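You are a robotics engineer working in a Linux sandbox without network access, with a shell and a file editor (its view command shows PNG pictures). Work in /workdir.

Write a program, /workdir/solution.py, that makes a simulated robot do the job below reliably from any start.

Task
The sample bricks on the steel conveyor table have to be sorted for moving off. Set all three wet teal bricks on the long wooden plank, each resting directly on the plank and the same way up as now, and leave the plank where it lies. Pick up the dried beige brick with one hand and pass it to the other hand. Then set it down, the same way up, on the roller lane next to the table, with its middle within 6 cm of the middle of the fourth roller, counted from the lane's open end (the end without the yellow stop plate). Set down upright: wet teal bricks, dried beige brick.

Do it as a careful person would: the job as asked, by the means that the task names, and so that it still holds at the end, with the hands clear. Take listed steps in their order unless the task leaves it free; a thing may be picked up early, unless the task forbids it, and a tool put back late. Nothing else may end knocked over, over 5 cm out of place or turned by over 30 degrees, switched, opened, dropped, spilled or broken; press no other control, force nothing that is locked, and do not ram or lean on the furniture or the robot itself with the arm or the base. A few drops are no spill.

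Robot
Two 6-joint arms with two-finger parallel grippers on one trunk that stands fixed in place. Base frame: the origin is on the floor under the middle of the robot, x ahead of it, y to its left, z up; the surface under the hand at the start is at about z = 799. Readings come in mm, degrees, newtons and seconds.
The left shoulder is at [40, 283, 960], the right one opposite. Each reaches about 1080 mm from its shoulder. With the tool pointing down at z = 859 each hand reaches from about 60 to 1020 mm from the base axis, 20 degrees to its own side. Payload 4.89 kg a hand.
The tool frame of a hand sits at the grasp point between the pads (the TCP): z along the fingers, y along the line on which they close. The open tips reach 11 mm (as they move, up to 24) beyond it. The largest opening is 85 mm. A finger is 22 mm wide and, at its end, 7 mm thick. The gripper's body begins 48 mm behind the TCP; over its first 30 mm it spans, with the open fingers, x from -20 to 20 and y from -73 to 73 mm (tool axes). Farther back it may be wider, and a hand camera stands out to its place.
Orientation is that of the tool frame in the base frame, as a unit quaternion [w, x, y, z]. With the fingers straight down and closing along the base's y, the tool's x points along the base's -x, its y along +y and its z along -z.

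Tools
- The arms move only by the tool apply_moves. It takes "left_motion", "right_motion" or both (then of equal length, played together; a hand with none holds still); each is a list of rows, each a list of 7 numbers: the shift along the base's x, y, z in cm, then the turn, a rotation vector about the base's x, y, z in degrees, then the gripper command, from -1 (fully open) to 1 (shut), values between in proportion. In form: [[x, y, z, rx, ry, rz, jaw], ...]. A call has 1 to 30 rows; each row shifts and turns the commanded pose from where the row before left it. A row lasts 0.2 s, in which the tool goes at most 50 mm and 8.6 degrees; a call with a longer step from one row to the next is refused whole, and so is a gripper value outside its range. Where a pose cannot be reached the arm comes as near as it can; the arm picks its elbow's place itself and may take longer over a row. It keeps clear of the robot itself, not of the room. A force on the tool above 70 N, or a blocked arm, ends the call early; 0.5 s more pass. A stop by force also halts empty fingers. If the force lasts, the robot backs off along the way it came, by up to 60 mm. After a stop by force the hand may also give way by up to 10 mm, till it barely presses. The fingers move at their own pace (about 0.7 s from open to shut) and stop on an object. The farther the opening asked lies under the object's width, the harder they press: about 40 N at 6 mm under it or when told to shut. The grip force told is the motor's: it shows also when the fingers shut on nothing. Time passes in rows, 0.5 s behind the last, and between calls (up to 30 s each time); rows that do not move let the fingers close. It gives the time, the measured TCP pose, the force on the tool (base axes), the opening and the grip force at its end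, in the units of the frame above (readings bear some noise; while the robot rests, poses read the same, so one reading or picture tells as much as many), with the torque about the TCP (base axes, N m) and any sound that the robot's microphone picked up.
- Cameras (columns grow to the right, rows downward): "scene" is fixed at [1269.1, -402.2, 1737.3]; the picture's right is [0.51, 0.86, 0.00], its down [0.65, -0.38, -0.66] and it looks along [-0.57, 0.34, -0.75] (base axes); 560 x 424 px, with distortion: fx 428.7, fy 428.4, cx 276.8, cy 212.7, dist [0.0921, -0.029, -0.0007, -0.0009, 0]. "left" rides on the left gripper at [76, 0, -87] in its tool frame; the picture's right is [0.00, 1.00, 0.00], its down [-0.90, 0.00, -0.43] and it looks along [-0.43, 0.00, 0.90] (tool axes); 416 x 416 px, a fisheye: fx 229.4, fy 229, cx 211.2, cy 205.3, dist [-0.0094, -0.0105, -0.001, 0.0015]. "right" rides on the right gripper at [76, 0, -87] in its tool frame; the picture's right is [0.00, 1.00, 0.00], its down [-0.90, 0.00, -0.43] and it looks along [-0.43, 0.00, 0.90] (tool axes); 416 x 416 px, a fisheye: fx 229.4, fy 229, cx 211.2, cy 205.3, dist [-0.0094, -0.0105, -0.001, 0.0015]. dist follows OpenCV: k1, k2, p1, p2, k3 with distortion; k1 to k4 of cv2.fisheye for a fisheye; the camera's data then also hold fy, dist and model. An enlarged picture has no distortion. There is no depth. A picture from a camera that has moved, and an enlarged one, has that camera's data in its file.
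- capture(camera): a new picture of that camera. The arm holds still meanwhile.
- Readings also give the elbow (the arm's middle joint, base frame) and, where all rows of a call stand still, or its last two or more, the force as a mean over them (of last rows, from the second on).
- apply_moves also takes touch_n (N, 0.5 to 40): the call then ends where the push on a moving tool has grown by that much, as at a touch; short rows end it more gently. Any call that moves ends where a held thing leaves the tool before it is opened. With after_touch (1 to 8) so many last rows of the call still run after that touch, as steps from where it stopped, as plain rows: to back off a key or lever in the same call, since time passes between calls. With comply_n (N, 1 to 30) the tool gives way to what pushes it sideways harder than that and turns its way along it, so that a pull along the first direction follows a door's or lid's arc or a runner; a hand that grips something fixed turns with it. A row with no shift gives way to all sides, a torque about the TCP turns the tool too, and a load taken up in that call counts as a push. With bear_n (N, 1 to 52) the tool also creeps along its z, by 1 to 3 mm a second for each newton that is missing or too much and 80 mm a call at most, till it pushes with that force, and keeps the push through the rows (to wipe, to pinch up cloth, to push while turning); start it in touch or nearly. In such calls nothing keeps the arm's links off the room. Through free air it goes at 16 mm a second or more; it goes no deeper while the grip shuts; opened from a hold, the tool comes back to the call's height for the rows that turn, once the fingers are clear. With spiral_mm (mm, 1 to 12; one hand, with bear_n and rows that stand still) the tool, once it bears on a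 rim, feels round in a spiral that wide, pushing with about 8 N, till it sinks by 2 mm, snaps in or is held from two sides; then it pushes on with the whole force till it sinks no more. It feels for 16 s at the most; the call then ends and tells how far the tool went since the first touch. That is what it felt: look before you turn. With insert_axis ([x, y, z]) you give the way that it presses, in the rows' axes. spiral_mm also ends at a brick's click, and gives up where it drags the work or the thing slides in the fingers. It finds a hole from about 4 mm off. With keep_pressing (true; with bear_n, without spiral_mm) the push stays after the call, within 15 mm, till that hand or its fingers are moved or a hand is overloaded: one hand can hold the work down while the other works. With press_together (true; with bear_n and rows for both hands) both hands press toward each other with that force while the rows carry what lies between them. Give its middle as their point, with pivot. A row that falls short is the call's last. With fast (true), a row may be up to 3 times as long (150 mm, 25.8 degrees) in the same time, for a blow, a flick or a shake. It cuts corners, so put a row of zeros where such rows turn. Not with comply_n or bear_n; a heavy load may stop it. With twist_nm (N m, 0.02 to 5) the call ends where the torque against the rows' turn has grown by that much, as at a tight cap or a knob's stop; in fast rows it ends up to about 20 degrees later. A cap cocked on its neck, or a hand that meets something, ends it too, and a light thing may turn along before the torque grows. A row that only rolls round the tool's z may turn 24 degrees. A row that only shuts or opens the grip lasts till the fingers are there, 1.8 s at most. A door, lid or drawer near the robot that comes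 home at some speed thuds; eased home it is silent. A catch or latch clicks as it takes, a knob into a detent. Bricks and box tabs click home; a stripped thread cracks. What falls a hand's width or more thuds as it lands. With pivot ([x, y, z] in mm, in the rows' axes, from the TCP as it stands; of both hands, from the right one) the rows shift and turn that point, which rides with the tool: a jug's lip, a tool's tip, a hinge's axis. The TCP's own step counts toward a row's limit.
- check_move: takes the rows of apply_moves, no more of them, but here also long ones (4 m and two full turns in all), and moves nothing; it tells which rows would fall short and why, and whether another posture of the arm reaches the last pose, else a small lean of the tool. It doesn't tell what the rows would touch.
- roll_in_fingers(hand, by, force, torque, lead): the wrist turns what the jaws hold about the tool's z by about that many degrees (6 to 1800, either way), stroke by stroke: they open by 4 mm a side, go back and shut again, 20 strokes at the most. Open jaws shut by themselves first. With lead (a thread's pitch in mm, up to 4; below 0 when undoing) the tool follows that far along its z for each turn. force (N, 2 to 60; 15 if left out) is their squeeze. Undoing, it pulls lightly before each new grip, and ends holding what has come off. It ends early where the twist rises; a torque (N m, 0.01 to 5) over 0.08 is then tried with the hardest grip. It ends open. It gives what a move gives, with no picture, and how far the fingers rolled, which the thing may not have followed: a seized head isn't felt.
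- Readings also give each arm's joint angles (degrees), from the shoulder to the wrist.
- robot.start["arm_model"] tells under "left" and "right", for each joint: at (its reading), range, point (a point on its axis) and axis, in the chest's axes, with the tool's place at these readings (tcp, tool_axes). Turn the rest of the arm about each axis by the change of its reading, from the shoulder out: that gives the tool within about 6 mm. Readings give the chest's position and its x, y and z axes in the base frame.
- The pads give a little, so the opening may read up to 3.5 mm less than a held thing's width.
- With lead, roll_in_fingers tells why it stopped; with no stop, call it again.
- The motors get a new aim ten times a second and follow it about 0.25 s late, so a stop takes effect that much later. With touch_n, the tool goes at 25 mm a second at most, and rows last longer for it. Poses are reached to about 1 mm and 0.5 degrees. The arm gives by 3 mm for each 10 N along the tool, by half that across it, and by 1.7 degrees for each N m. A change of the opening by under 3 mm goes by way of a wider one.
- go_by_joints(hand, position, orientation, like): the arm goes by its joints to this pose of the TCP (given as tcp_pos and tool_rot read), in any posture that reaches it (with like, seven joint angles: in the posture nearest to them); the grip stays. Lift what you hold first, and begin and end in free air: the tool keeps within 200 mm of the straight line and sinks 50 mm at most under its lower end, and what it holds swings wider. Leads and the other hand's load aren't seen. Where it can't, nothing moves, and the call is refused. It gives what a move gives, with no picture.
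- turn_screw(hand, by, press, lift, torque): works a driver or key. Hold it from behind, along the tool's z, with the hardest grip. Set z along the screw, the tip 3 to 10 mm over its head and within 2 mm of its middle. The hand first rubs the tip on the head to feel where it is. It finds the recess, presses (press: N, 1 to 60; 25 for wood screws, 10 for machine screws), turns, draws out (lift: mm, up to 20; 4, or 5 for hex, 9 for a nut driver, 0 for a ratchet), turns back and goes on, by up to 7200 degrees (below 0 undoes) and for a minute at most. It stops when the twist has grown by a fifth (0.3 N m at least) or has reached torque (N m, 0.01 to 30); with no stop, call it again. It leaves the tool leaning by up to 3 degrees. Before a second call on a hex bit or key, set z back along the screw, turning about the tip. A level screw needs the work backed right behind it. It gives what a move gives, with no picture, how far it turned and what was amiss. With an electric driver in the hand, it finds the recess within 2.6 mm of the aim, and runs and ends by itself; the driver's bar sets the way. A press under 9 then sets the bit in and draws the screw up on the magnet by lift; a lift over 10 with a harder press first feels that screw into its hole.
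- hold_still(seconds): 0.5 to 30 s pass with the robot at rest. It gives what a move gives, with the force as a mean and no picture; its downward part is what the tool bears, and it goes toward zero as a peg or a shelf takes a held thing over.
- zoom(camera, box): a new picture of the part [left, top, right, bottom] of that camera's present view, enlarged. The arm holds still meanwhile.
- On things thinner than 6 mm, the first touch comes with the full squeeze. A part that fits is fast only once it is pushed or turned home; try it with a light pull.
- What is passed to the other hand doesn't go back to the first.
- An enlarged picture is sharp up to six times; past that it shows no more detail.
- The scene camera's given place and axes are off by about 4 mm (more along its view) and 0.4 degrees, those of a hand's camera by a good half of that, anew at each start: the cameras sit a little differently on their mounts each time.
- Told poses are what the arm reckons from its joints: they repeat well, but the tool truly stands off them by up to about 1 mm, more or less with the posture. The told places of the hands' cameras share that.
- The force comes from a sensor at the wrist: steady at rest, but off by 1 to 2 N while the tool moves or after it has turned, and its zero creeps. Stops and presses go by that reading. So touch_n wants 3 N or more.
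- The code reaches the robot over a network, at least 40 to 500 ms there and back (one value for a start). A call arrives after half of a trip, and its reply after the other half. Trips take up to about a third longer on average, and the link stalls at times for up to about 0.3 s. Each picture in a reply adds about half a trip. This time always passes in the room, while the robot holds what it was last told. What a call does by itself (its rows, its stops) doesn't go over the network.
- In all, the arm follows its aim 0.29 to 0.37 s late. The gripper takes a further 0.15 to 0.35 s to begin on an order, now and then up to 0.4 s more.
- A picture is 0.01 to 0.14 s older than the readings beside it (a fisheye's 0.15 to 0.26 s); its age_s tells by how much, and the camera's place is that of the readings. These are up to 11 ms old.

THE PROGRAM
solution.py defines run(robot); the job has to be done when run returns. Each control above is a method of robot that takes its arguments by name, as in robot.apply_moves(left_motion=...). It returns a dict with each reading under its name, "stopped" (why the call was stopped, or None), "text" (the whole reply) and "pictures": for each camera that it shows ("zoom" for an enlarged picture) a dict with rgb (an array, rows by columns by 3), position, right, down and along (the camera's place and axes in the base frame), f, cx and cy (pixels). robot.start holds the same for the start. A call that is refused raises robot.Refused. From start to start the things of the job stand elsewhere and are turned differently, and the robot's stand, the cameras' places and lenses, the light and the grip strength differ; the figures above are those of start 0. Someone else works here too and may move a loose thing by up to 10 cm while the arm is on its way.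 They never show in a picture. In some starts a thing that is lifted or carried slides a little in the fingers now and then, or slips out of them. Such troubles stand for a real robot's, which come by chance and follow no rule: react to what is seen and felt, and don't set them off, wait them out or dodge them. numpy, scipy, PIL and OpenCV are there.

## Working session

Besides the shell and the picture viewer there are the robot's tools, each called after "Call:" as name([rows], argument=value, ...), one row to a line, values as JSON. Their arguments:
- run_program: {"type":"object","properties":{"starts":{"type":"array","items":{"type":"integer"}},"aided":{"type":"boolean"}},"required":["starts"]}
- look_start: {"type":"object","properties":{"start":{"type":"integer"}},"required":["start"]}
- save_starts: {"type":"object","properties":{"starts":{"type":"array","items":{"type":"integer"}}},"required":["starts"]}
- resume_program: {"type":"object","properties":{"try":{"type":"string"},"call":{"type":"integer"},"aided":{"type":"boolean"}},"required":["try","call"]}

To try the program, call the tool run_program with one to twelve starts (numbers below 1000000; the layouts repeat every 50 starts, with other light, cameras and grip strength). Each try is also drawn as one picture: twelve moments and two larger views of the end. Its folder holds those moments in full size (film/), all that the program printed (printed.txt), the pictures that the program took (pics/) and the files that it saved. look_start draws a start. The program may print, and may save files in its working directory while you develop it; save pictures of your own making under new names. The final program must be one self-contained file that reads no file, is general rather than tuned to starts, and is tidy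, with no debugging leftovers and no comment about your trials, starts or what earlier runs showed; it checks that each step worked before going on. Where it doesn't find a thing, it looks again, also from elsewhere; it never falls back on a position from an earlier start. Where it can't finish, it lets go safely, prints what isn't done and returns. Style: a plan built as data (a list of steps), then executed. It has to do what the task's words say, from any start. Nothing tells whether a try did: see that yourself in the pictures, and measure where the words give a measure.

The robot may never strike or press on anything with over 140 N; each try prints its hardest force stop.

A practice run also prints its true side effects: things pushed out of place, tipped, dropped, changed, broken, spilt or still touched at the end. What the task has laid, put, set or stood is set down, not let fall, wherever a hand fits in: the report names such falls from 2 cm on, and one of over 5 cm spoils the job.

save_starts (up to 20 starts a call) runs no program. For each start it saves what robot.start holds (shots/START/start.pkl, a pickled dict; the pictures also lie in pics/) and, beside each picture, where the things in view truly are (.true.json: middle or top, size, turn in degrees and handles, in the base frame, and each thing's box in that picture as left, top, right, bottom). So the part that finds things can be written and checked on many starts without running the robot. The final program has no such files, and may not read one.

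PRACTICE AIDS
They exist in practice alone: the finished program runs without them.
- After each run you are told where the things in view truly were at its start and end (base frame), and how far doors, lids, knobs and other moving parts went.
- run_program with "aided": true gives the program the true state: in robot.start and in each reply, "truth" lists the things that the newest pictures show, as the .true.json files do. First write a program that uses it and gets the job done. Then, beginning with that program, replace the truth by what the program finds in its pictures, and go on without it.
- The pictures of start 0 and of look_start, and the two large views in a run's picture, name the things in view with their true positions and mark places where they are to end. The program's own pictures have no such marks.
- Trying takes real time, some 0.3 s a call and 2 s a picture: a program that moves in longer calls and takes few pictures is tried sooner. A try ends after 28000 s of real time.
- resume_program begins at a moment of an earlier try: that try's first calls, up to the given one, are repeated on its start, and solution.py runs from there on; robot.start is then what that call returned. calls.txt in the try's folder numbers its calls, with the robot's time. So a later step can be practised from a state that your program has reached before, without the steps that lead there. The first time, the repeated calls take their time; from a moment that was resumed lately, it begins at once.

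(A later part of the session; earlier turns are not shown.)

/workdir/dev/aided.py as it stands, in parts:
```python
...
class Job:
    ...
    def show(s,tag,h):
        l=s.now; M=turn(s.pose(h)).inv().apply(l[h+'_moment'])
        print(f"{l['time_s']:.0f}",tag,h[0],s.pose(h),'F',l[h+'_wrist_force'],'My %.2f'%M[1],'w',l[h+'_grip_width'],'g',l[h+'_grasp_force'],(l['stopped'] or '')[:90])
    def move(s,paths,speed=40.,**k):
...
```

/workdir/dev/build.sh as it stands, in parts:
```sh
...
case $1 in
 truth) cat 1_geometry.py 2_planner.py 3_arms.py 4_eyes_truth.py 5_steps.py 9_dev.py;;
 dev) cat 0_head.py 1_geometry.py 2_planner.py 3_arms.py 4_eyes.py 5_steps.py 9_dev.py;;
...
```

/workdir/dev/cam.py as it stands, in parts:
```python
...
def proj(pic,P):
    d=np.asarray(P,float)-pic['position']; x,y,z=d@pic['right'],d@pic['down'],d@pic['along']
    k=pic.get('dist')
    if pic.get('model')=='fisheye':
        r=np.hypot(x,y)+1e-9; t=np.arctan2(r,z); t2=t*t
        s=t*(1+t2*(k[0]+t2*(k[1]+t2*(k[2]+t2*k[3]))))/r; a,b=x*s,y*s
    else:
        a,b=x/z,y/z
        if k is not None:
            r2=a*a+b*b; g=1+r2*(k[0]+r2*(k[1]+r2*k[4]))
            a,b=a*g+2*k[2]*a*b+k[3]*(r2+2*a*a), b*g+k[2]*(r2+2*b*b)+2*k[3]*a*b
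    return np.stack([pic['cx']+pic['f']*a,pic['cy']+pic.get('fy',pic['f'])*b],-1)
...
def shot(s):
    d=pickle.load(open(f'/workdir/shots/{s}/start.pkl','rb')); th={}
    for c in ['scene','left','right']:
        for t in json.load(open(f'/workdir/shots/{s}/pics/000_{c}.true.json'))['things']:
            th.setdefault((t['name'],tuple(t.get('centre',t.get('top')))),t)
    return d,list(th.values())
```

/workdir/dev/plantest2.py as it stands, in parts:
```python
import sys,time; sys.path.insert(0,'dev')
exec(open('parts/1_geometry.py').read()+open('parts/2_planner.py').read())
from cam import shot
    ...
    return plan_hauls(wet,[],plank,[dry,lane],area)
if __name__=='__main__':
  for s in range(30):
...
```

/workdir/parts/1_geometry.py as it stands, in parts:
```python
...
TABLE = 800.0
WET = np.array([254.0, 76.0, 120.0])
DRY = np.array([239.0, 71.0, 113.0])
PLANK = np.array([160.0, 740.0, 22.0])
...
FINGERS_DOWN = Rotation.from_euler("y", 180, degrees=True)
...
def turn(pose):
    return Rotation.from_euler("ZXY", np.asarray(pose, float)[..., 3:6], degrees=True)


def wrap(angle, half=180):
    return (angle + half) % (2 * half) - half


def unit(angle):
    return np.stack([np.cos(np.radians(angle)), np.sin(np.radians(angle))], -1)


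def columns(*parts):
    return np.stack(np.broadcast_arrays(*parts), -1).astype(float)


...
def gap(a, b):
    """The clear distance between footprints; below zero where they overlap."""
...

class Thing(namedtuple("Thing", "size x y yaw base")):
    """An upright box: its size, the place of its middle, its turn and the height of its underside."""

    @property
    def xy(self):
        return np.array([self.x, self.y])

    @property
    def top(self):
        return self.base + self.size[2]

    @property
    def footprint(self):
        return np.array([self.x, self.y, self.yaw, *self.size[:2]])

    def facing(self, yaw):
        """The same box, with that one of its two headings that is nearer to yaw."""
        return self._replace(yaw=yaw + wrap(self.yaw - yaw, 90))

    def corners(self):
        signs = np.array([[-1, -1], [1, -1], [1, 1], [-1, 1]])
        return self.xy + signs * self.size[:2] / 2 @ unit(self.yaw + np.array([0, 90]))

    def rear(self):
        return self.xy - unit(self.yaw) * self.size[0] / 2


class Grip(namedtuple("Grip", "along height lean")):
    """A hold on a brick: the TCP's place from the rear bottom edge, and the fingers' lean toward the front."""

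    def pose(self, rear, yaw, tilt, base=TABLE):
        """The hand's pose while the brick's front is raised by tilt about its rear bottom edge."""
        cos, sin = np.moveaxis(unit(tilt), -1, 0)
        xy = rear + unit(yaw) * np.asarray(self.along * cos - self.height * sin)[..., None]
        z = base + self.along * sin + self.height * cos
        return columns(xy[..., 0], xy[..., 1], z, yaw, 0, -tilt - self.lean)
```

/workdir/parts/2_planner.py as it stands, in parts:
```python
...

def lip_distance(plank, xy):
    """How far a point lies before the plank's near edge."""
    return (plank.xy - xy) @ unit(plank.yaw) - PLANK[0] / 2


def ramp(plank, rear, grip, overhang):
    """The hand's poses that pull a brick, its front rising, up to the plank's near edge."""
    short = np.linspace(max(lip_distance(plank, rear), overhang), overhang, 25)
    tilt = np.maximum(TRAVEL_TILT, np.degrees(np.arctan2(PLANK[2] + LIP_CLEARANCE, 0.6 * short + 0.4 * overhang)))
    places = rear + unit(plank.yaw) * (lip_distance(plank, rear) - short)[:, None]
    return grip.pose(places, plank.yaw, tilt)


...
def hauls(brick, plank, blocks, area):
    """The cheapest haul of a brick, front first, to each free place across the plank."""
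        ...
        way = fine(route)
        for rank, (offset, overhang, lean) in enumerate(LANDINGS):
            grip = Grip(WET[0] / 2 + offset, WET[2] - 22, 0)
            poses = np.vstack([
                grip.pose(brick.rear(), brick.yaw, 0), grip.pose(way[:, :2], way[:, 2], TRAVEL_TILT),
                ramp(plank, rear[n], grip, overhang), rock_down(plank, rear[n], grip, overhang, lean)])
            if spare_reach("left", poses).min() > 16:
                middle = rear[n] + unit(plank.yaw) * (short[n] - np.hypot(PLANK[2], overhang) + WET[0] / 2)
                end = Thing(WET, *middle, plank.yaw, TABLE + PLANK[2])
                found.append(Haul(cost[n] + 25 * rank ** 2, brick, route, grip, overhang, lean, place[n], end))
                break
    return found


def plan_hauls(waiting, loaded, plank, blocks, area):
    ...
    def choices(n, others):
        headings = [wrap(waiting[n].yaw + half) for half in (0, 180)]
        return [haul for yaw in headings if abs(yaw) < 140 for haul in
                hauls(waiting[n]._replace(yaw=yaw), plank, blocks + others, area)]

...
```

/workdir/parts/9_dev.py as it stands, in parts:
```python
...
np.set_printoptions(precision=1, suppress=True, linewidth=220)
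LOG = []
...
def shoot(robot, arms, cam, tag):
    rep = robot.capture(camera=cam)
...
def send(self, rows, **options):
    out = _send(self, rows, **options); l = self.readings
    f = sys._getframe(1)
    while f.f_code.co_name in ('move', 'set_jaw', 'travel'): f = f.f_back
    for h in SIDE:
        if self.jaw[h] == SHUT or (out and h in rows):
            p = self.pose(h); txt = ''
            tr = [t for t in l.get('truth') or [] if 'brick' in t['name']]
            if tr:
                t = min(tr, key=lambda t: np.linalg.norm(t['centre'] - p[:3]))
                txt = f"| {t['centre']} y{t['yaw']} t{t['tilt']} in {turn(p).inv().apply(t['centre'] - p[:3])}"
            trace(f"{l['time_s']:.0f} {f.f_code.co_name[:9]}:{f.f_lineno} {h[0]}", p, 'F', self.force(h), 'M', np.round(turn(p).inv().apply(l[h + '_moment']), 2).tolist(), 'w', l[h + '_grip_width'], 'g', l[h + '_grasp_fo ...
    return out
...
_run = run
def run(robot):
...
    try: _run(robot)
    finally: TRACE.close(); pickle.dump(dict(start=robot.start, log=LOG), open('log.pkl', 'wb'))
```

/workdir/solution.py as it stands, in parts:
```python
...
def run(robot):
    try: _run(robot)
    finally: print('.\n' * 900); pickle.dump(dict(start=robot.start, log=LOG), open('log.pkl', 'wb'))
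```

```bash
cd /workdir; python3 - <<'E'
s=open('parts/9_dev.py').read()
s=s.replace("finally: print('.\\n' * 900); pickle","finally: TRACE.close(); pickle")
s=s.replace("LOG = []\n","LOG = []\nTRACE = None\n_print = print\ndef trace(*a): _print(*a, file=TRACE, flush=True)\ndef print(*a): trace(*a); _print(*[str(x)[:160] for x in a])\n")
s=s.replace('''            print(f"{l['time_s']''','''            trace(f"{l['time_s']''')
s=s.replace("def run(robot):\n","def run(robot):\n    global TRACE\n    TRACE = open('trace.txt', 'w')\n")
open('parts/9_dev.py','w').write(s)
s=open('parts/4_eyes_truth.py').read().replace('print(','trace(')
open('parts/4_eyes_truth.py','w').write(s)
E
grep -v '^\.$' runs/011_start14/printed.txt | sed -e 's/  */ /g' -e 's/M \[[^]]*\] //' | grep -n -B4 -A3 'Could not' | cut -c1-230 | head -48; for s in 9 2 5 6 14 22; do grep -m1 close_on runs/011_start$s/printed.txt | grep -o ' g [0-9.]*'; done
```

```text
29-190 lift_drie:521 l [525.2 836.5 947.1 -18.1 0.3 -0.2] F [ -1.1 0.3 -30.7] w 71.0 g 31.8 | [527.0, 837.0, 902.0] y162.0 t24 in [ 1.4 0.8 -45.1] 
30-192 lift_drie:522 l [525.6 835.5 961.5 -18.1 -0.1 0.1] F [ -0.4 -0.3 -30.7] w 71.0 g 31.5 | [526.0, 836.0, 917.0] y162.0 t25 in [ 0.3 0.7 -44.5] 
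31-198 bring_to_:531 l [473.4 614.2 970.2 -38.4 -0.1 0.1] F [ -1.2 -0.8 -29.1] w 71.0 g 31.8 | [474.0, 614.0, 925.0] y142.0 t25 in [ 0.6 0.3 -45.2] 
32-201 bring_to_:531 l [473.2 529.3 970.6 -46.4 0.1 -0.2] F [ 0.1 -1.1 -29.2] w 71.0 g 31.2 | [474.0, 529.0, 921.0] y134.0 t24 in [ 0.6 0.3 -49.6] stopped in row 10 (left hand): the force on the tool passed its limit at 70 N (the 
33:Could not bring the dried brick to the right hand: stopped in row 10 (left hand): the force on the tool passed its limit at 70 N (the readings are from after the stop); the commanded pose is now the measured one
34-203 relax:377 l [473.2 529.8 961.4 -46.4 0.1 -0.2] F [ 0.1 -1.4 -29.3] w 71.0 g 31.9 | [474.0, 530.0, 912.0] y134.0 t24 in [ 0.2 0.6 -49.4] 
35-205 relax:377 l [473.1 529.5 952.6 -46.4 0.1 -0.2] F [ -0.7 -1.6 -29.2] w 71.0 g 31.4 | [474.0, 530.0, 903.0] y134.0 t24 in [ 0.1 0.9 -49.6] 
36-207 relax:377 l [473. 529.9 947.1 -46.4 0.1 -0.6] F [ -2.2 2.1 -19.3] w 71.0 g 32.0 | [475.0, 529.0, 897.0] y134.0 t22 in [ 1.5 0.7 -50.1] 
--
68-320 set_on_la:564 r [474.1 8.5 978.6 0. -0.1 0.1] F [ -0.5 2.7 -34.5] w 71.0 g 31.6 | [476.0, 8.0, 935.0] y0.0 t22 in [ 2. -0.4 -43.6] 
69-323 set_on_la:565 r [475.2 10.8 998.7 0. -0.1 0.2] F [ 0. 2.2 -35.5] w 71.0 g 31.6 | [477.0, 11.0, 956.0] y0.0 t22 in [ 2. 0.3 -42.7] 
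70-328 set_on_la:572 r [ 537.7 -160.8 999.4 -0. 0. 0.2] F [ 0.5 2.8 -33.7] w 71.0 g 31.8 | [539.0, -161.0, 956.0] y0.0 t22 in [ 1.5 -0.2 -43.4] 
71-332 set_on_la:572 r [ 576.7 -266.7 1000.3 -0.3 -0.2 -0.1] F [ -0.5 2.2 -34.9] w 71.0 g 31.3 | [578.0, -267.0, 950.0] y-1.0 t22 in [ 1.2 -0.1 -50.3] stopped in row 13 (right hand): the force on the tool passed its limit at 70 N 
72:Could not set the dried brick on the lane: stopped in row 13 (right hand): the force on the tool passed its limit at 70 N (the readings are from after the stop); the commanded pose is now the measured one
73-333 release:382 r [ 576. -266.4 999.2 -0.3 -0.2 -0.1] F [ -0.3 1.3 -34.5] w 71.0 g 32.0 | [578.0, -267.0, 949.0] y-1.0 t22 in [ 1.9 -0.4 -50.2] 
74-335 release:383 r [ 576.1 -266.4 999.2 -0.3 -0.2 -0.1] F [ 0.3 2. -34.3] w 71.0 g 31.5 | [578.0, -267.0, 949.0] y-1.0 t22 in [ 1.8 -0.4 -50.2] 
75-338 relax:377 r [ 576. -265.6 989.1 -0.3 -0.2 -0.1] F [ 0.4 1.7 -33.7] w 71.0 g 31.3 | [578.0, -266.0, 939.0] y-1.0 t22 in [ 1.9 -0.2 -50.1] 
--
95-410 lift_drie:521 l [ 567.2 -265.5 947.9 -0. 0. 0. ] F [ -1.2 0.6 -30.7] w 71.0 g 32.2 | [569.0, -266.0, 904.0] y0.0 t23 in [ 1.8 -0.5 -43.9] 
96-412 lift_drie:522 l [ 567.5 -264.4 961. -0. 0. 0. ] F [ -0.8 0.1 -31.3] w 71.0 g 31.2 | [570.0, -265.0, 917.0] y0.0 t23 in [ 2.5 -0.6 -44. ] 
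97-419 bring_to_:531 l [ 473.7 -128.8 970.7 -36.2 -0.1 0.1] F [ 0.7 -1.5 -31.2] w 71.0 g 31.4 | [475.0, -130.0, 927.0] y-36.0 t23 in [ 1.8 -0.1 -43.7] 
98-425 bring_to_:531 l [473.7 69.3 971.4 -88.3 -0.2 0. ] F [ 0.5 -3.3 -29.4] w 71.0 g 31.1 | [475.0, 68.0, 923.0] y-88.0 t23 in [ 1.3 1.4 -48.4] stopped in row 27 (left hand): the force on the tool passed its limit at 70 N (the re
99:Could not bring the dried brick to the right hand: stopped in row 27 (left hand): the force on the tool passed its limit at 70 N (the readings are from after the stop); the commanded pose is now the measured one
100-428 relax:377 l [473.6 68. 961.9 -88.4 -0.2 0.1] F [ 1.3 -3.2 -29.2] w 71.0 g 31.4 | [475.0, 67.0, 914.0] y-88.0 t23 in [ 1.1 1.6 -47.9] 
101-430 relax:377 l [473.6 67. 952.8 -88.4 -0.2 0.1] F [ 1.1 -3.1 -29. ] w 71.0 g 31.1 | [475.0, 66.0, 905.0] y-88.0 t23 in [ 1.1 1.6 -47.8] 
102-432 relax:377 l [474.2 67.3 946. -88.5 -0.4 -0.2] F [ 2.2 -0.9 -23.1] w 71.0 g 31.5 | [475.0, 66.0, 898.0] y-88.0 t22 in [ 1.1 1.1 -48. ] 
 g 23.1
 g 27.4
 g 26.1
 g 26.9
 g 31.6
 g 31.9
```

```bash
cd /workdir; cat > dev/data.py <<'E'
import pickle,glob,numpy as np,cv2
def load(name): return pickle.load(open(glob.glob(f'/workdir/runs/{name}*/log.pkl')[0],'rb'))
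def montage(ims,cols,path='/workdir/dev/v.png'):
    h=max(i.shape[0] for i in ims); w=max(i.shape[1] for i in ims); rows=-(-len(ims)//cols); M=np.zeros((rows*h,cols*w,3),np.uint8)
    for k,i in enumerate(ims):
        if i.ndim==2: i=np.dstack([i]*3)
        M[k//cols*h:k//cols*h+i.shape[0],k%cols*w:k%cols*w+i.shape[1]]=i
    cv2.imwrite(path,M[...,::-1])
E
python3 - <<'E'
import sys; sys.path.insert(0,'dev')
from data import *
L=load('011_start22')['log']
print([(i,e['tag'],e['cam']) for i,e in enumerate(L)])
L2=load('011_start5')['log']; L3=load('011_start6')['log']
h=[e for e in L if e['tag']=='held' and e['cam']!='scene']; ch=[e for e in L2 if e['tag']=='check']
ims=[L[0],L[1],L[2],L2[4],L2[5],L2[6],ch[-1],h[0],h[1]]
montage([e['pic']['rgb'] for e in ims],3)
E
```

```text
[(0, 'survey', 'left'), (1, 'survey', 'right'), (2, 'survey', 'left'), (3, 'survey', 'scene'), (4, 'check', 'left'), (5, 'check', 'left'), (6, 'plank', 'left'), (7, 'plank', 'scene'), (8, 'survey', 'left'), (9, 'survey', 'right'), (10, 'survey', 'left'), (11, 'survey', 'scene'), (12, 'check', 'left'), (13, 'check', 'left'), (14, 'plank', 'left'), (15, 'plank', 'scene'), (16, 'survey', 'left'), (17, 'survey', 'right'), (18, 'survey', 'left'), (19, 'survey', 'scene'), (20, 'check', 'left'), (21, 'check', 'left'), (22, 'plank', 'left'), (23, 'plank', 'scene'), (24, 'survey', 'left'), (25, 'survey', 'right'), (26, 'survey', 'left'), (27, 'survey', 'scene'), (28, 'check', 'left'), (29, 'check', 'left'), (30, 'held', 'right'), (31, 'held', 'scene'), (32, 'held', 'right'), (33, 'held', 'scene'), (34, 'survey', 'left'), (35, 'survey', 'right'), (36, 'survey', 'left'), (37, 'survey', 'scene')]
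```

View /workdir/dev/v.png

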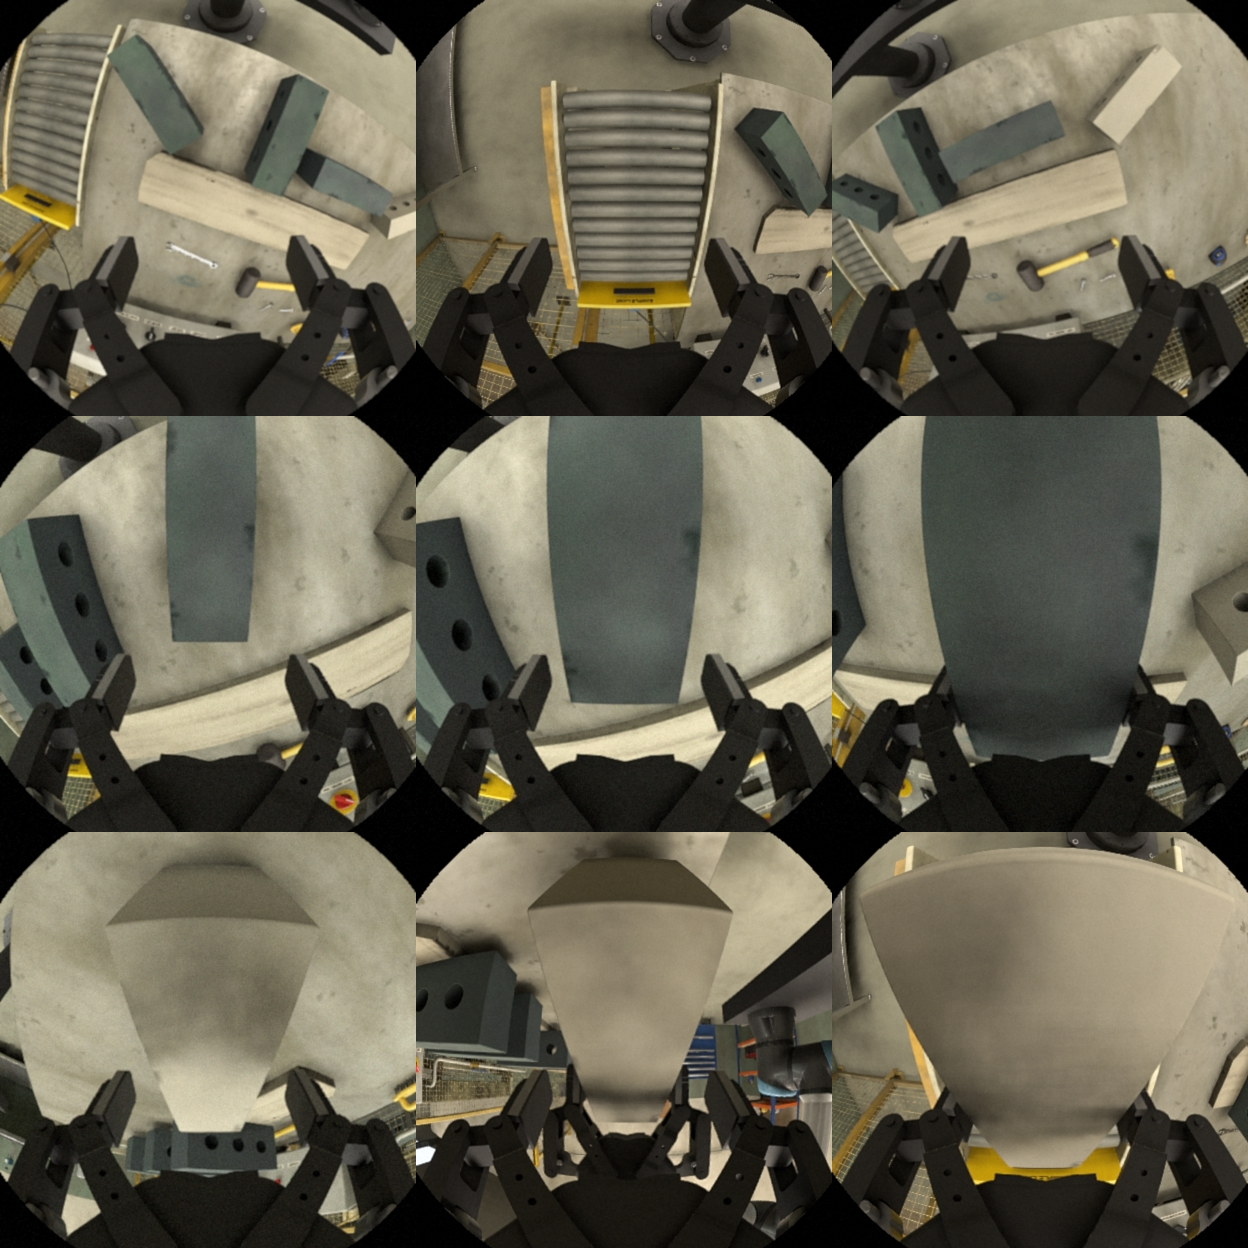

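```bash
cd /workdir; python3 - <<'E'
import sys; sys.path.insert(0,'dev')
from data import *; from cam import *
np.set_printoptions(precision=2,suppress=True,linewidth=200)
def pts(t):
    c=np.array(t['centre'],float); L,W,H=t['size']; a=np.radians(t['yaw']); u=np.array([np.cos(a),np.sin(a),0]); v=np.array([-u[1],u[0],0])
    return np.array([c+u*L*i+v*W*j+[0,0,H/2] for i in np.linspace(-.4,.4,9) for j in np.linspace(-.3,.3,5)])
def col(pic,P):
    uv=proj(pic,P); h,w=pic['rgb'].shape[:2]; ok=(uv[:,0]>20)&(uv[:,0]<w-20)&(uv[:,1]>5)&(uv[:,1]<(h-2 if w>500 else 235))
    if ok.mean()<.6: return None
    c=np.log(pic['rgb'][uv[ok,1].astype(int),uv[ok,0].astype(int)]+4.); c=np.median(np.c_[c.mean(1),c[:,0]-c[:,1],c[:,1]-c[:,2]],0); return c
R={k:[] for k in('table','wet brick','dried brick','wooden plank')}
items=[(p,th) for s in range(30) for d,th in [shot(s)] for p in d['pictures'].values()]
for n in glob.glob('runs/01[01]*'):
    L=load(n[5:])['log']; th=[t for e in L[:4] for t in e['truth']]
    items+=[(e['pic'],th) for e in L[:4]]
G=np.stack(np.meshgrid(np.arange(450,900,20.),np.arange(-100,800,20.),[800.]),-1).reshape(-1,3)
for pic,th in items:
    uv=proj(pic,G); ok=(uv[:,0]>20)&(uv[:,0]<pic['rgb'].shape[1]-20)&(uv[:,1]>5)&(uv[:,1]<(420 if pic['rgb'].shape[1]>500 else 235))
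    if ok.sum()<100: continue
    c=np.log(pic['rgb'][uv[ok,1].astype(int),uv[ok,0].astype(int)]+4.); c=np.c_[c.mean(1),c[:,0]-c[:,1],c[:,1]-c[:,2]]; T=np.median(c[c[:,0]>np.median(c[:,0])],0); R['table'].append(T)
    for t in th:
        if t['name'] in R:
            c=col(pic,pts(t))
            if c is not None: R[t['name']].append(c-T)
for k,v in R.items(): print(k,len(v)); print(np.percentile(v,[0,3,15,50,85,97,100],axis=0).T)
for n in ['010_start3','011_start22','011_start5','011_start14','011_start9']:
    L=load(n)['log']; print(n,[(t['name'].split()[0],t['centre'][0]) for t in L[1]['truth'] if 'lane roller' in t['name']][-3:])
E
```

```text
table 118
[[ 4.49  4.73  4.9   5.13  5.24  5.38  5.48]
 [-0.12 -0.09 -0.01  0.02  0.06  0.09  0.12]
 [ 0.07  0.09  0.11  0.14  0.18  0.22  0.25]]
wet brick 391
[[-0.77 -0.63 -0.56 -0.48 -0.38 -0.15 -0.  ]
 [-0.16 -0.16 -0.15 -0.14 -0.11 -0.1  -0.  ]
 [-0.12 -0.1  -0.09 -0.05 -0.03 -0.03  0.  ]]
dried brick 90
[[-0.39  0.01  0.04  0.12  0.18  0.21  0.23]
 [-0.03 -0.01 -0.01 -0.01  0.    0.01  0.01]
 [-0.1  -0.03 -0.03 -0.02 -0.    0.    0.  ]]
wooden plank 82
[[0.01 0.01 0.03 0.06 0.18 0.2  0.27]
 [0.   0.   0.   0.01 0.02 0.02 0.02]
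 [0.   0.   0.01 0.01 0.02 0.03 0.03]]
010_start3 [('third', 613.0), ('fourth', 657.0), ('fifth', 701.0)]
011_start22 [('first', 475.0), ('fifth', 651.0), ('sixth', 695.0)]
011_start5 [('third', 613.0), ('fourth', 657.0), ('fifth', 701.0)]
011_start14 [('second', 469.0), ('seventh', 689.0), ('first', 425.0)]
011_start9 [('third', 613.0), ('fourth', 657.0), ('fifth', 701.0)]
```

```bash
cd /workdir; python3 - <<'E'
s=open('parts/1_geometry.py').read()
a=s.index('class Thing('); b=s.index('class Grip(')
s=s[:a]+'''class Box(namedtuple("Box", "size x y z yaw tilt")):
    """A box: its size, the place of its middle, its heading, and how far its front end is raised."""

    @classmethod
    def standing(cls, size, xy, yaw, base=TABLE):
        return cls(size, *xy, base + size[2] / 2, yaw, 0.0)

    @property
    def xy(self):
        return np.array([self.x, self.y])

    @property
    def middle(self):
        return np.array([self.x, self.y, self.z])

    @property
    def axes(self):
        """The box's own axes, as rows."""
        (c, s), (ct, st) = unit(self.yaw), unit(self.tilt)
        return np.array([[c * ct, s * ct, st], [-s, c, 0], [-c * st, -s * st, ct]])

    @property
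    def bottom(self):
        return self.z - np.abs(self.axes[:, 2]) @ self.size / 2

    @property
    def top(self):
        return 2 * self.z - self.bottom

    @property
    def rear(self):
        """Where the middle of the rear bottom edge is."""
        return (self.middle - (self.size * [0.5, 0, 0.5]) @ self.axes)[:2]

    @property
    def footprint(self):
        return np.array([self.x, self.y, self.yaw, np.abs(unit(self.tilt)) @ self.size[[0, 2]], self.size[1]])

    @property
    def corners(self):
        return self.middle + np.array(list(itertools.product((-0.5, 0.5), repeat=3))) * self.size @ self.axes

    def facing(self, yaw):
        """The same box, described by that one of its two headings that is nearer to yaw."""
        sign = 1 if abs(wrap(self.yaw - yaw)) < 90 else -1
        return self._replace(yaw=yaw + wrap(self.yaw - yaw, 90), tilt=sign * self.tilt)

    def hides(self, eye, points):
        """Which points lie behind this box, seen from eye."""
        start, rays = (eye - self.middle) @ self.axes.T, (points - eye) @ self.axes.T + 1e-9
        a, b = (-self.size / 2 - start) / rays, (self.size / 2 - start) / rays
        enter, leave = np.minimum(a, b).max(-1), np.maximum(a, b).min(-1)
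        return (enter < leave) & (enter < 0.99) & (leave > 0)


def lip_distance(plank, xy):
    """How far a point lies before the plank's near edge."""
    return (plank.xy - xy) @ unit(plank.yaw) - PLANK[0] / 2


def at_rest(size, xy, yaw, plank):
    """How a brick rests at a place: on the table, on the plank, or leaning on the plank's near edge."""
    brick = Box.standing(size, xy, yaw)
    if plank is None or gap(brick.footprint, plank.footprint) > -8:
        return brick
    if lip_distance(plank, xy) < 0:
        return Box.standing(size, xy, yaw, plank.top)
    brick = brick.facing(plank.yaw)
    for _ in range(6):
        run = lip_distance(plank, brick.rear) / max(unit(brick.yaw) @ unit(plank.yaw), 0.3)
        brick = brick._replace(tilt=np.degrees(np.arctan2(PLANK[2], max(run, 40))))
    return brick._replace(z=brick.z + TABLE - brick.bottom).facing(yaw)


'''+s[b:]
open('parts/1_geometry.py','w').write(s)
s=open('parts/2_planner.py').read()
a=s.index('def lip_distance'); b=s.index('def ramp')
s=s[:a]+s[b:]
s=s.replace('.rear()','.rear').replace('Thing(WET, *middle, plank.yaw, TABLE + PLANK[2])','Box.standing(WET, middle, plank.yaw, plank.top)')
s=s.replace('hauls(waiting[n]._replace(yaw=yaw),','hauls(waiting[n].facing(yaw),')
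open('parts/2_planner.py','w').write(s)
E
cat > parts/4a_vision.py <<'E'

# ---------------------------------------------------------------- seeing

CAMERAS = ("scene", "left", "right")
CELL = 4.0
GRID = columns(*np.meshgrid(np.arange(200, 1200, CELL), np.arange(-720, 1160, CELL), indexing="ij"), 0)


def sample(image, uv):
    uv = uv.astype(np.float32)
    return cv2.remap(image, uv[..., 0], uv[..., 1], cv2.INTER_LINEAR, borderMode=cv2.BORDER_REPLICATE)


class View:
    """A picture with its camera. A mount is that camera's shift (mm) and turn (mrad) from its told place."""

    def __init__(self, camera, picture, hand_pose=None):
        self.index, self.lens, self.hand_pose = CAMERAS.index(camera), picture, hand_pose
        self.eye = np.array(picture["position"], float)
        self.axes = np.array([picture[axis] for axis in ("right", "down", "along")], float)
        self.colour = cv2.GaussianBlur(np.log(picture["rgb"].astype(np.float32) + 12), (0, 0), 0.7)

    def project(self, points, mounts):
        mount = mounts[self.index]
        a, b, c = mount[3:] / 1000
        local = ((points - self.eye) @ self.axes.T - mount[:3]) @ np.array([[1, -c, b], [c, 1, -a], [-b, a, 1]])
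        x, y, z = np.moveaxis(local, -1, 0)
        k = self.lens.get("dist", [0] * 5)
        if self.lens.get("model") == "fisheye":
            r = np.hypot(x, y) + 1e-9
            angle = np.arctan2(r, z)
            scale = angle * np.polyval([*k[3::-1], 1], angle ** 2) / r
            u, v = x * scale, y * scale
        else:
            x, y = np.clip([x / np.maximum(z, 1), y / np.maximum(z, 1)], -1.1, 1.1)
            r2 = x * x + y * y
            scale = np.polyval([k[4], k[1], k[0], 1], r2)
            u = x * scale + 2 * k[2] * x * y + k[3] * (r2 + 2 * x * x)
            v = y * scale + 2 * k[3] * x * y + k[2] * (r2 + 2 * y * y)
        return columns(self.lens["cx"] + self.lens["f"] * u, self.lens["cy"] + self.lens.get("fy", self.lens["f"]) * v)

    def sees(self, points, uv, boxes=()):
        """Which points are in the picture, and behind neither the camera's own fingers nor a box."""
        seen = np.all((uv > 3) & (uv < np.array(self.colour.shape[1::-1]) - 4), -1)
        if self.hand_pose is not None:
            seen &= np.hypot(uv[..., 0] - self.lens["cx"], uv[..., 1] - self.lens["cy"]) < 0.98 * self.lens["f"]
            tool = (turn(self.hand_pose) * FINGERS_DOWN).as_matrix()
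            eye, rays = (self.eye - self.hand_pose[:3]) @ tool, (points - self.eye) @ tool
            share = (eye[0] - 12) / np.maximum(-rays[..., 0], 1e-6)
            _, y, z = np.moveaxis(eye + share[..., None] * rays, -1, 0)
            seen &= (share > 1) | ((z > -38) & (np.abs(y) < 27)) | (z > 22)
        for box in boxes:
            seen &= ~box.hides(self.eye, points)
        return seen

    def plan(self, height, mounts, boxes=()):
        """The picture laid out on the grid at a height, and where it shows that level."""
        points = GRID + [0, 0, height]
        uv = self.project(points, mounts)
        return sample(self.colour, uv), self.sees(points, uv, boxes)


def outline_guesses(views, mounts, size, height, count, boxes=(), bonus=None):
    """The places and headings at which a rectangle at that height best follows the pictures' edges."""
    total, weight = 0, 0.4
    for view in views:
        image, seen = view.plan(height, mounts, boxes)
        dx, dy = (cv2.Sobel(image, -1, *order, scale=1 / 8) for order in ((0, 1), (1, 0)))
        tensor = np.dstack([(dx * dx - dy * dy).sum(-1), 2 * (dx * dy).sum(-1), (dx * dx + dy * dy).sum(-1)])
        tensor = cv2.GaussianBlur(tensor, (0, 0), 1.0)
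        total = total + seen[..., None] * tensor[..., :2] / (tensor[..., 2:] + 0.02 ** 2)
        weight = weight + seen[..., None]
    grain = cv2.GaussianBlur((total / weight).astype(np.float32), (0, 0), 0.8)
    along, across = np.round(size[:2] / CELL / 2).astype(int)
    span = int(np.hypot(*grain.shape[:2]))
    found = []
    for yaw in np.arange(-90, 90, 3.0) if size[0] > size[1] else np.arange(-24, 24.1, 1.0):
        spin = cv2.getRotationMatrix2D((grain.shape[1] / 2, grain.shape[0] / 2), -yaw, 1)
        spin[:, 2] += span / 2 - np.array(grain.shape[1::-1]) / 2
        facing = cv2.warpAffine((grain @ unit(2 * yaw)).astype(np.float32), spin, (span, span))
        ends, sides = cv2.blur(facing, (2 * across - 1, 1)), cv2.blur(-facing, (1, 2 * along - 1))
        ends, sides = np.sqrt(np.maximum(ends, 0) + 0.02), np.sqrt(np.maximum(sides, 0) + 0.02)
        score = sum(0.2 * np.roll(ends, sign * along, 0) + 0.3 * np.roll(sides, sign * across, 1) for sign in (1, -1))
        if bonus is not None:
            score += cv2.blur(cv2.warpAffine(bonus, spin, (span, span)), (2 * across - 1, 2 * along - 1))
        rows, cols = np.nonzero((score == cv2.dilate(score, np.ones((9, 9)))) & (score > 0.35))
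        cells = columns(cols, rows, 1) @ cv2.invertAffineTransform(spin).T
        found.append(np.c_[score[rows, cols], GRID[0, 0, :2] + CELL * cells[:, ::-1], np.full(len(rows), yaw)])
    found = np.vstack(found)
    guesses = []
    while len(found) and len(guesses) < count:
        best = found[np.argmax(found[:, 0]), 1:]
        guesses.append(best)
        found = found[(np.abs(found[:, 1:3] - best[:2]).max(1) > 16) | (np.abs(wrap(found[:, 3] - best[2], 90)) > 12)]
    return guesses


def teal(view, mounts, colour):
    """How much like a wet brick a colour is (0 to 1), taking the steel table as neutral."""
    points = GRID[60:180:5, 150:380:5] + [0, 0, TABLE]
    uv = view.project(points, mounts)
    table = sample(view.colour, uv)[view.sees(points, uv)]
    if len(table) < 40:
        table = view.colour.reshape(-1, 3)
    table = np.median(table[table[:, 1] >= np.median(table[:, 1])], 0)
    red, green, _ = np.moveaxis(colour - table, -1, 0)
    return np.clip((green - red - 0.03) / 0.05, 0, 1) * (green < -0.1)


def edge_pieces(box, eye):
    """Short runs of points, in the box's own axes, along those of its edges that face eye; and their weights."""
    out = (eye - box.middle) @ box.axes.T
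    shown = np.sign(out) * (np.abs(out) - box.size / 2 > 0)
    pieces, weights = [], []
    for axis, signs in itertools.product(range(3), itertools.product((-1, 1), repeat=2)):
        others = [n for n in range(3) if n != axis]
        if box.size[axis] < 30 or not np.any(shown[others] == signs):
            continue
        count = int(np.clip(box.size[axis] / 28, 3, 16))
        points = np.zeros((count, 5, 3))
        points[..., others] = signs * box.size[others] / 2
        points[..., axis] = np.linspace(-0.47, 0.47, count * 5).reshape(count, 5) * box.size[axis]
        pieces.append(points)
        weights += [1.0 if axis < 2 and signs[1] > 0 else 0.4] * count
    return np.concatenate(pieces), np.array(weights)


Edges = namedtuple("Edges", "points normals targets weights strength miss")


def find_edges(view, mounts, box, reach, boxes):
    """Looks across each visible piece of a box's edges, up to reach mm away, for the edge in the picture."""
    local, weights = edge_pieces(box, view.eye)
    points = box.middle + local @ box.axes
    uv = view.project(points, mounts)
    seen = view.sees(points, uv, boxes).all(1) & (np.linalg.norm(uv[:, -1] - uv[:, 0], axis=-1) > 2)
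    if not seen.any():
        return None
    local, weights, points, uv = local[seen], weights[seen], points[seen], uv[seen]
    normals = np.gradient(uv, axis=1)[..., ::-1] * [1, -1]
    normals /= np.linalg.norm(normals, axis=-1, keepdims=True)
    pixels_per_mm = view.lens["f"] / np.linalg.norm(points[:, 2] - view.eye, axis=-1)
    step = np.maximum(reach * pixels_per_mm / 8, 0.4)
    offsets = np.arange(-10, 11) * step[:, None]
    probes = uv[:, :, None] + normals[:, :, None] * offsets[:, None, :, None]
    profile = sample(view.colour, probes.reshape(len(uv), -1, 2)).reshape(len(uv), 5, -1, 3).mean(1)
    contrast = np.linalg.norm(profile[:, 2:] - profile[:, :-2], axis=-1) / np.minimum(step, 1.5)[:, None]
    peaks = (contrast[:, 1:-1] >= contrast[:, 2:]) & (contrast[:, 1:-1] >= contrast[:, :-2])
    rating = peaks * contrast[:, 1:-1] / (contrast[:, 1:-1] + 0.08) * np.exp(-np.arange(-7, 8) ** 2 / 80)
    rows, best = np.arange(len(uv)), rating.argmax(1) + 1
    before, peak, after = (contrast[rows, best + n] for n in (-1, 0, 1))
    shift = (best - 9 + np.clip((after - before) / (4 * peak - 2 * before - 2 * after + 1e-9), -0.5, 0.5)) * step
    strength = peaks.any(1) * peak ** 2 / (peak ** 2 + 0.05 ** 2)
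    noise = np.hypot(0.7, 0.25 * pixels_per_mm)
    targets = ((uv[:, 2] * normals[:, 2]).sum(-1) + shift) / noise
    return Edges(local[:, 2], normals[:, 2] / noise[:, None], targets, weights, strength, shift / noise)


class Fitter:
    """Fits boxes to pictures by their edges, and learns meanwhile how the cameras truly sit."""

    def __init__(self):
        self.mounts = np.zeros((3, 6))
        self.certainty = np.diag(1 / np.array([[3, 3, 5, 5, 5, 5], [2, 2, 2, 3, 3, 3], [2, 2, 2, 3, 3, 3]]).ravel() ** 2)

    def fit(self, views, shapes, guesses, boxes=(), reaches=(12, 8, 5, 3, 3), learn=False):
        """Each shape makes a box of three numbers. Returns the boxes, and how well the pictures bear them out."""
        values = np.r_[self.mounts.ravel(), np.ravel(guesses)]

        def unpack(values, n):
            return values[:18].reshape(3, 6), shapes[n](values[18 + 3 * n:21 + 3 * n])

        def misses(view, edges, mounts, box):
            return (view.project(box.middle + edges.points @ box.axes, mounts) * edges.normals).sum(-1) - edges.targets

        def measure(reach):
            fitted = [unpack(values, n)[1] for n in range(len(shapes))]
            for view, (n, box) in itertools.product(views, enumerate(fitted)):
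                edges = find_edges(view, unpack(values, n)[0], box, reach, [*boxes, *fitted[:n], *fitted[n + 1:]])
                if edges is not None:
                    yield view, n, edges

        prior = np.diag(np.r_[np.zeros(18), np.full(len(values) - 18, 1e-3)])
        prior[:18, :18] = self.certainty
        for reach in reaches:
            slopes, errors, weights = [np.zeros((0, len(values)))], [[]], [[]]
            for view, n, edges in measure(reach):
                slope = np.zeros((len(edges.miss), len(values)))
                for column in [*range(6 * view.index, 6 * view.index + 6), *range(18 + 3 * n, 21 + 3 * n)]:
                    nudged = values + 0.01 * (np.arange(len(values)) == column)
                    slope[:, column] = (misses(view, edges, *unpack(nudged, n)) + edges.miss) / 0.01
                slopes.append(slope)
                errors.append(edges.miss)
                weights.append(edges.weights * edges.strength)
            slopes, errors, weights = map(np.concatenate, (slopes, errors, weights))
            pull = np.r_[self.certainty @ (self.mounts.ravel() - values[:18]), np.zeros(len(values) - 18)]
            change = np.zeros(len(values))
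            for tolerance in (reach / 2, reach / 4, 1):
                trusted = slopes.T * weights / (1 + ((errors - slopes @ change) / max(tolerance, 1)) ** 2)
                normal = trusted @ slopes + prior
                change = np.linalg.solve(normal, trusted @ errors + pull)
            values = values + change
        agreed, looked = np.zeros(len(shapes)), np.full(len(shapes), 4.0)
        for _, n, edges in measure(3):
            agreed[n] += edges.weights @ (edges.strength * np.exp(-edges.miss ** 2 / 3))
            looked[n] += edges.weights.sum()
        if learn:
            self.mounts, self.certainty = values[:18].reshape(3, 6), np.linalg.inv(np.linalg.inv(normal)[:18, :18])
        return [unpack(values, n)[1] for n in range(len(shapes))], agreed / looked


def resting(size, plank=None):
    return lambda values: at_rest(size, values[:2], values[2], plank)


def find_boxes(fitter, views, size, height, count, boxes=(), guesses=(), plank=None, bonus=None):
    """Boxes of a size with their tops at a height, and their ratings."""
    guesses = [*guesses, *outline_guesses(views, fitter.mounts, size, height, count, boxes, bonus)]
    shape = (lambda v: Box.standing(size, v[:2], v[2], height - size[2])) if plank is None else resting(size, plank)
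    fits = [fitter.fit(views, [shape], [guess], boxes) for guess in guesses]
    return [(rating[0], box[0]) for box, rating in fits]

E
cat > dev/vtest.py <<'E'
import sys,time; sys.path.insert(0,'/workdir/dev')
from data import *
exec(''.join(open('/workdir/parts/'+f).read() for f in('1_geometry.py','4a_vision.py')))
np.set_printoptions(precision=1,suppress=True,linewidth=200)
def view(e): return View(e['cam'],e['pic'],e['pose'].get(e['cam']))
def truth(es,name):
    out=[]
    for e in es:
        for t in e['truth']:
            if t['name']==name and not any(np.linalg.norm(np.subtract(t['centre'],o['centre']))<20 for o in out): out.append(t)
    return out
def err(b,T):
    t=min(T,key=lambda t:np.linalg.norm(b.middle-t['centre'])); return np.r_[b.middle-t['centre'],wrap(b.yaw-t['yaw'],90)]
def surveys(L):
    out=[];cur=[]
    for e in L:
        if e['tag']=='survey':
            cur.append(e)
            if e['cam']=='scene': out.append(cur); cur=[]
    return out
def draw(v,mounts,boxes,scale=1):
    im=cv2.resize(v.lens['rgb'],None,fx=scale,fy=scale,interpolation=cv2.INTER_CUBIC)
    for b in boxes:
        P,w=edge_pieces(b,v.eye); P=(b.middle+P@b.axes).reshape(-1,3); uv=v.project(P,mounts)
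        for p in uv[v.sees(P,uv)][::2]: im[int((p[1]+.5)*scale),int((p[0]+.5)*scale)]=(255,0,0)
    return im
RUNS=sorted(p.split('/')[-2] for p in glob.glob('/workdir/runs/01[01]*/log.pkl'))
if __name__=='__main__':
  for n in RUNS:
    S=surveys(load(n)['log'])[0]; V=[view(e) for e in S]; F=Fitter(); t0=time.time()
    plans=[v.plan(920,F.mounts) for v in V]
    bonus=(sum(teal(v,F.mounts,im)*seen for v,(im,seen) in zip(V,plans))/(0.3+sum(s for _,s in plans))).astype(np.float32)
    R=sorted(find_boxes(F,V,WET,920,8,bonus=0.5*bonus),key=lambda r:-r[0]); T=truth(S,'wet brick')
    print(n,'wet',[(round(r,2),int(np.linalg.norm(err(b,T)))) for r,b in R],'%.1f'%(time.time()-t0))
    wet=[]
    for r,b in R:
        if all(gap(b.footprint,o.footprint)>-10 for o in wet) and len(wet)<3: wet.append(b)
    wet,r=F.fit(V,[resting(WET)]*3,[(b.x,b.y,b.yaw) for b in wet],learn=True); print('  ',r.round(2).tolist(),[err(b,T) for b in wet]); print('   mounts',F.mounts.ravel())
    for size,name,h in((DRY,'dried brick',913),(PLANK,'wooden plank',822)):
        R=sorted(find_boxes(F,V,size,h,8,boxes=wet),key=lambda r:-r[0]); T=truth(S,name)
        print('  ',name,[(round(r,2),int(np.linalg.norm(err(b,T)))) for r,b in R],err(R[0][1],T),'%.1f'%(time.time()-t0))
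E
python3 dev/vtest.py 2>&1 | sed 's/np.float64//g; s/array//g'
```

```text
Traceback (most recent call last):
  File "/workdir/dev/vtest.py", line 33, in <module>
    R=sorted(find_boxes(F,V,WET,920,8,bonus=0.5*bonus),key=lambda r:-r[0]); T=truth(S,'wet brick')
             ~~~~~~~~~~^^^^^^^^^^^^^^^^^^^^^^^^^^^^^^^
  File "<string>", line 394, in find_boxes
  File "<string>", line 361, in fit
  File "<string>", line 353, in measure
  File "<string>", line 323, in find_edges
ValueError: operands could not be broadcast together with shapes (37,17) (15,) 
```

```bash
cd /workdir; sed -i 's/np.exp(-np.arange(-7, 8) \*\* 2 \/ 80)/np.exp(-np.arange(-8, 9) ** 2 \/ 100)/' parts/4a_vision.py; python3 dev/vtest.py 2>&1 | sed 's/np.float64//g; s/array//g; s/  */ /g'
```

```text
010_start3 wet [((0.9), 2), ((0.85), 2), ((0.82), 2), ((0.58), 54), ((0.46), 11), ((0.43), 14), ((0.35), 13), ((0.3), 16)] 0.9
 [0.92, 0.87, 0.83] [([-3. , -2.5, 0. , 0.7]), ([-1.9, -2.9, 0. , 0.8]), ([-0.7, -3.1, 0. , 0.6])]
 mounts [ 0.1 -2.4 -1.6 1.5 -7.8 -0.9 -1.9 -0.4 -3.7 0.7 -2.9 3.4 -0.5 -0.6 -0.9 1.6 0.2 -0.8]
 dried brick [((0.87), 4), ((0.59), 806), ((0.58), 1113), ((0.55), 521), ((0.55), 1114), ((0.52), 273), ((0.42), 1115), ((0.39), 1117)] [-4.4 -1.8 0.5 0.1] 1.8
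 wooden plank [((0.65), 4), ((0.49), 165), ((0.35), 240), ((0.34), 29), ((0.33), 65), ((0.33), 18), ((0.32), 19), ((0.26), 43)] [-4.4 -1.5 0. -0.4] 2.6
011_start14 wet [((0.85), 3), ((0.85), 3), ((0.85), 4), ((0.84), 1), ((0.61), 53), ((0.36), 16), ((0.36), 17), ((0.3), 30)] 0.7
 [0.88, 0.85, 0.87] [([-3. , -1.1, 0. , -0.2]), ([-2.2, -1.6, 0. , 0.3]), ([-2.4, -1.2, 0. , 0.1])]
 mounts [-1.9 1.5 -9.6 -1.8 2. 8.1 1. -1.3 1.1 1.7 1.7 -3.1 -0.4 -2.7 -0.8 3. 0.2 -3.2]
 dried brick [((0.86), 3), ((0.63), 274), ((0.59), 702), ((0.58), 1212), ((0.49), 1205), ((0.49), 1203), ((0.43), 1220), ((0.42), 469)] [-2.8 -1.7 0.5 0.4] 1.6
 wooden plank [((0.66), 3), ((0.5), 167), ((0.45), 394), ((0.4), 512), ((0.38), 506), ((0.38), 17), ((0.35), 166), ((0.3), 199)] [-3.4 -1.7 0. -0.3] 2.4
011_start2 wet [((0.84), 1), ((0.82), 0), ((0.81), 3), ((0.48), 75), ((0.37), 10), ((0.36), 17), ((0.35), 11), ((0.32), 38)] 0.7
 [0.87, 0.85, 0.82] [([-1.7, 0.3, 0. , -0.6]), ([-1.6, -0.2, 0. , -0.2]), ([-1.2, 0.3, 0. , 0.4])]
 mounts [ 0.1 -0.9 -6.2 -3.3 -3.6 8.7 -0. 1. -5.4 1.5 5.7 -2.3 0.6 -1.7 -1.6 1.8 -0.3 -1.6]
 dried brick [((0.86), 2), ((0.62), 743), ((0.62), 452), ((0.59), 282), ((0.46), 350), ((0.42), 1090), ((0.42), 1083), ((0.41), 1016)] [-2. 1.2 0.5 0.5] 1.7
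 wooden plank [((0.73), 1), ((0.46), 5), ((0.41), 658), ((0.41), 620), ((0.31), 639), ((0.3), 632), ((0.27), 637), ((0.26), 651)] [-1.5 -0. 0. -0.4] 2.4
011_start22 wet [((0.84), 1), ((0.81), 2), ((0.81), 2), ((0.61), 57), ((0.51), 131), ((0.38), 17), ((0.35), 25), ((0.33), 13)] 0.8
 [0.86, 0.85, 0.81] [([ 0.3, -0.9, 0. , -0.1]), ([-0. , -0.7, 0. , 0.2]), ([-1. , -0.9, 0. , -0. ])]
 mounts [ 0.9 -0.2 -3.4 -2.9 3.6 -1. -0.1 3.3 -4.4 0.5 -2.7 3.4 -1.7 1.4 1.7 -1.1 -3.5 -0.1]
 dried brick [((0.82), 1), ((0.64), 819), ((0.54), 378), ((0.54), 1056), ((0.53), 535), ((0.49), 304), ((0.36), 309), ((0.32), 468)] [-1.3 0.3 0.5 0.3] 1.6
 wooden plank [((0.69), 2), ((0.45), 540), ((0.41), 545), ((0.4), 535), ((0.4), 537), ((0.39), 547), ((0.39), 572), ((0.3), 566)] [-2.1 1. 0. 0.2] 2.4
011_start5 wet [((0.87), 1), ((0.85), 0), ((0.82), 0), ((0.66), 53), ((0.64), 77), ((0.35), 21), ((0.32), 12), ((0.31), 34)] 0.8
 [0.88, 0.87, 0.84] [([-0.6, 0.9, 0. , -0.4]), ([-0.5, -0.2, 0. , 0. ]), ([ 0.1, -0.7, 0. , -0.3])]
 mounts [-0.5 -0.7 -2.3 1.3 -3. 2.6 1.3 1.8 -3. 0.4 -0.6 2.1 -2.2 0.8 0.9 -0.6 -2.7 -0.5]
 dried brick [((0.88), 1), ((0.65), 1082), ((0.61), 1075), ((0.6), 788), ((0.59), 1066), ((0.57), 596), ((0.55), 1067), ((0.47), 363)] [-0.3 1.7 0.5 -0.3] 1.7
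 wooden plank [((0.7), 2), ((0.48), 494), ((0.44), 470), ((0.39), 473), ((0.38), 508), ((0.38), 483), ((0.37), 454), ((0.37), 537)] [ 2.1 0.2 0. -0.3] 2.4
011_start6 wet [((0.9), 1), ((0.88), 1), ((0.88), 0), ((0.68), 38), ((0.43), 15), ((0.4), 15), ((0.38), 16), ((0.37), 10)] 0.7
 [0.91, 0.88, 0.91] [([-0.6, -0.1, 0. , 0.2]), ([-0.9, 1.6, 0. , -0.1]), ([-0.6, -0.5, 0. , 0.1])]
 mounts [ 0.3 0.5 -3.4 -1.3 1.7 -0.3 0.2 0.2 -1. -0. -1.3 0.8 -1. -0.3 0. 0.5 -1.7 -0.6]
 dried brick [((0.86), 3), ((0.67), 333), ((0.58), 1262), ((0.56), 1259), ((0.56), 801), ((0.51), 1260), ((0.51), 639), ((0.48), 1264)] [-1.6 2.8 0.5 -0.1] 1.5
 wooden plank [((0.67), 1), ((0.46), 662), ((0.45), 11), ((0.42), 713), ((0.39), 679), ((0.38), 693), ((0.34), 687), ((0.31), 705)] [ 0.8 1.2 0. -0. ] 2.2
011_start9 wet [((0.86), 2), ((0.85), 1), ((0.79), 2), ((0.62), 84), ((0.57), 55), ((0.57), 118), ((0.4), 11), ((0.35), 19)] 0.6
 [0.89, 0.87, 0.82] [([-2. , -0.1, 0. , -0. ]), ([-2.2, -0.3, 0. , 0. ]), ([-2.2, -0.3, 0. , 0. ])]
 mounts [-1.1 0. -6.4 -1.3 -3.4 -0.8 1.3 0.3 -0. 0.9 0.4 0.3 -0.8 0.1 0.2 0.1 -1.5 -0.1]
 dried brick [((0.84), 2), ((0.58), 509), ((0.58), 944), ((0.54), 836), ((0.53), 382), ((0.51), 841), ((0.49), 839), ((0.43), 607)] [-2.2 1.4 0.5 -0.2] 1.3
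 wooden plank [((0.67), 1), ((0.62), 84), ((0.52), 516), ((0.46), 18), ((0.45), 501), ((0.35), 14), ((0.31), 55), ((0.28), 16)] [-1. 1.1 0. -0.2] 1.9
```

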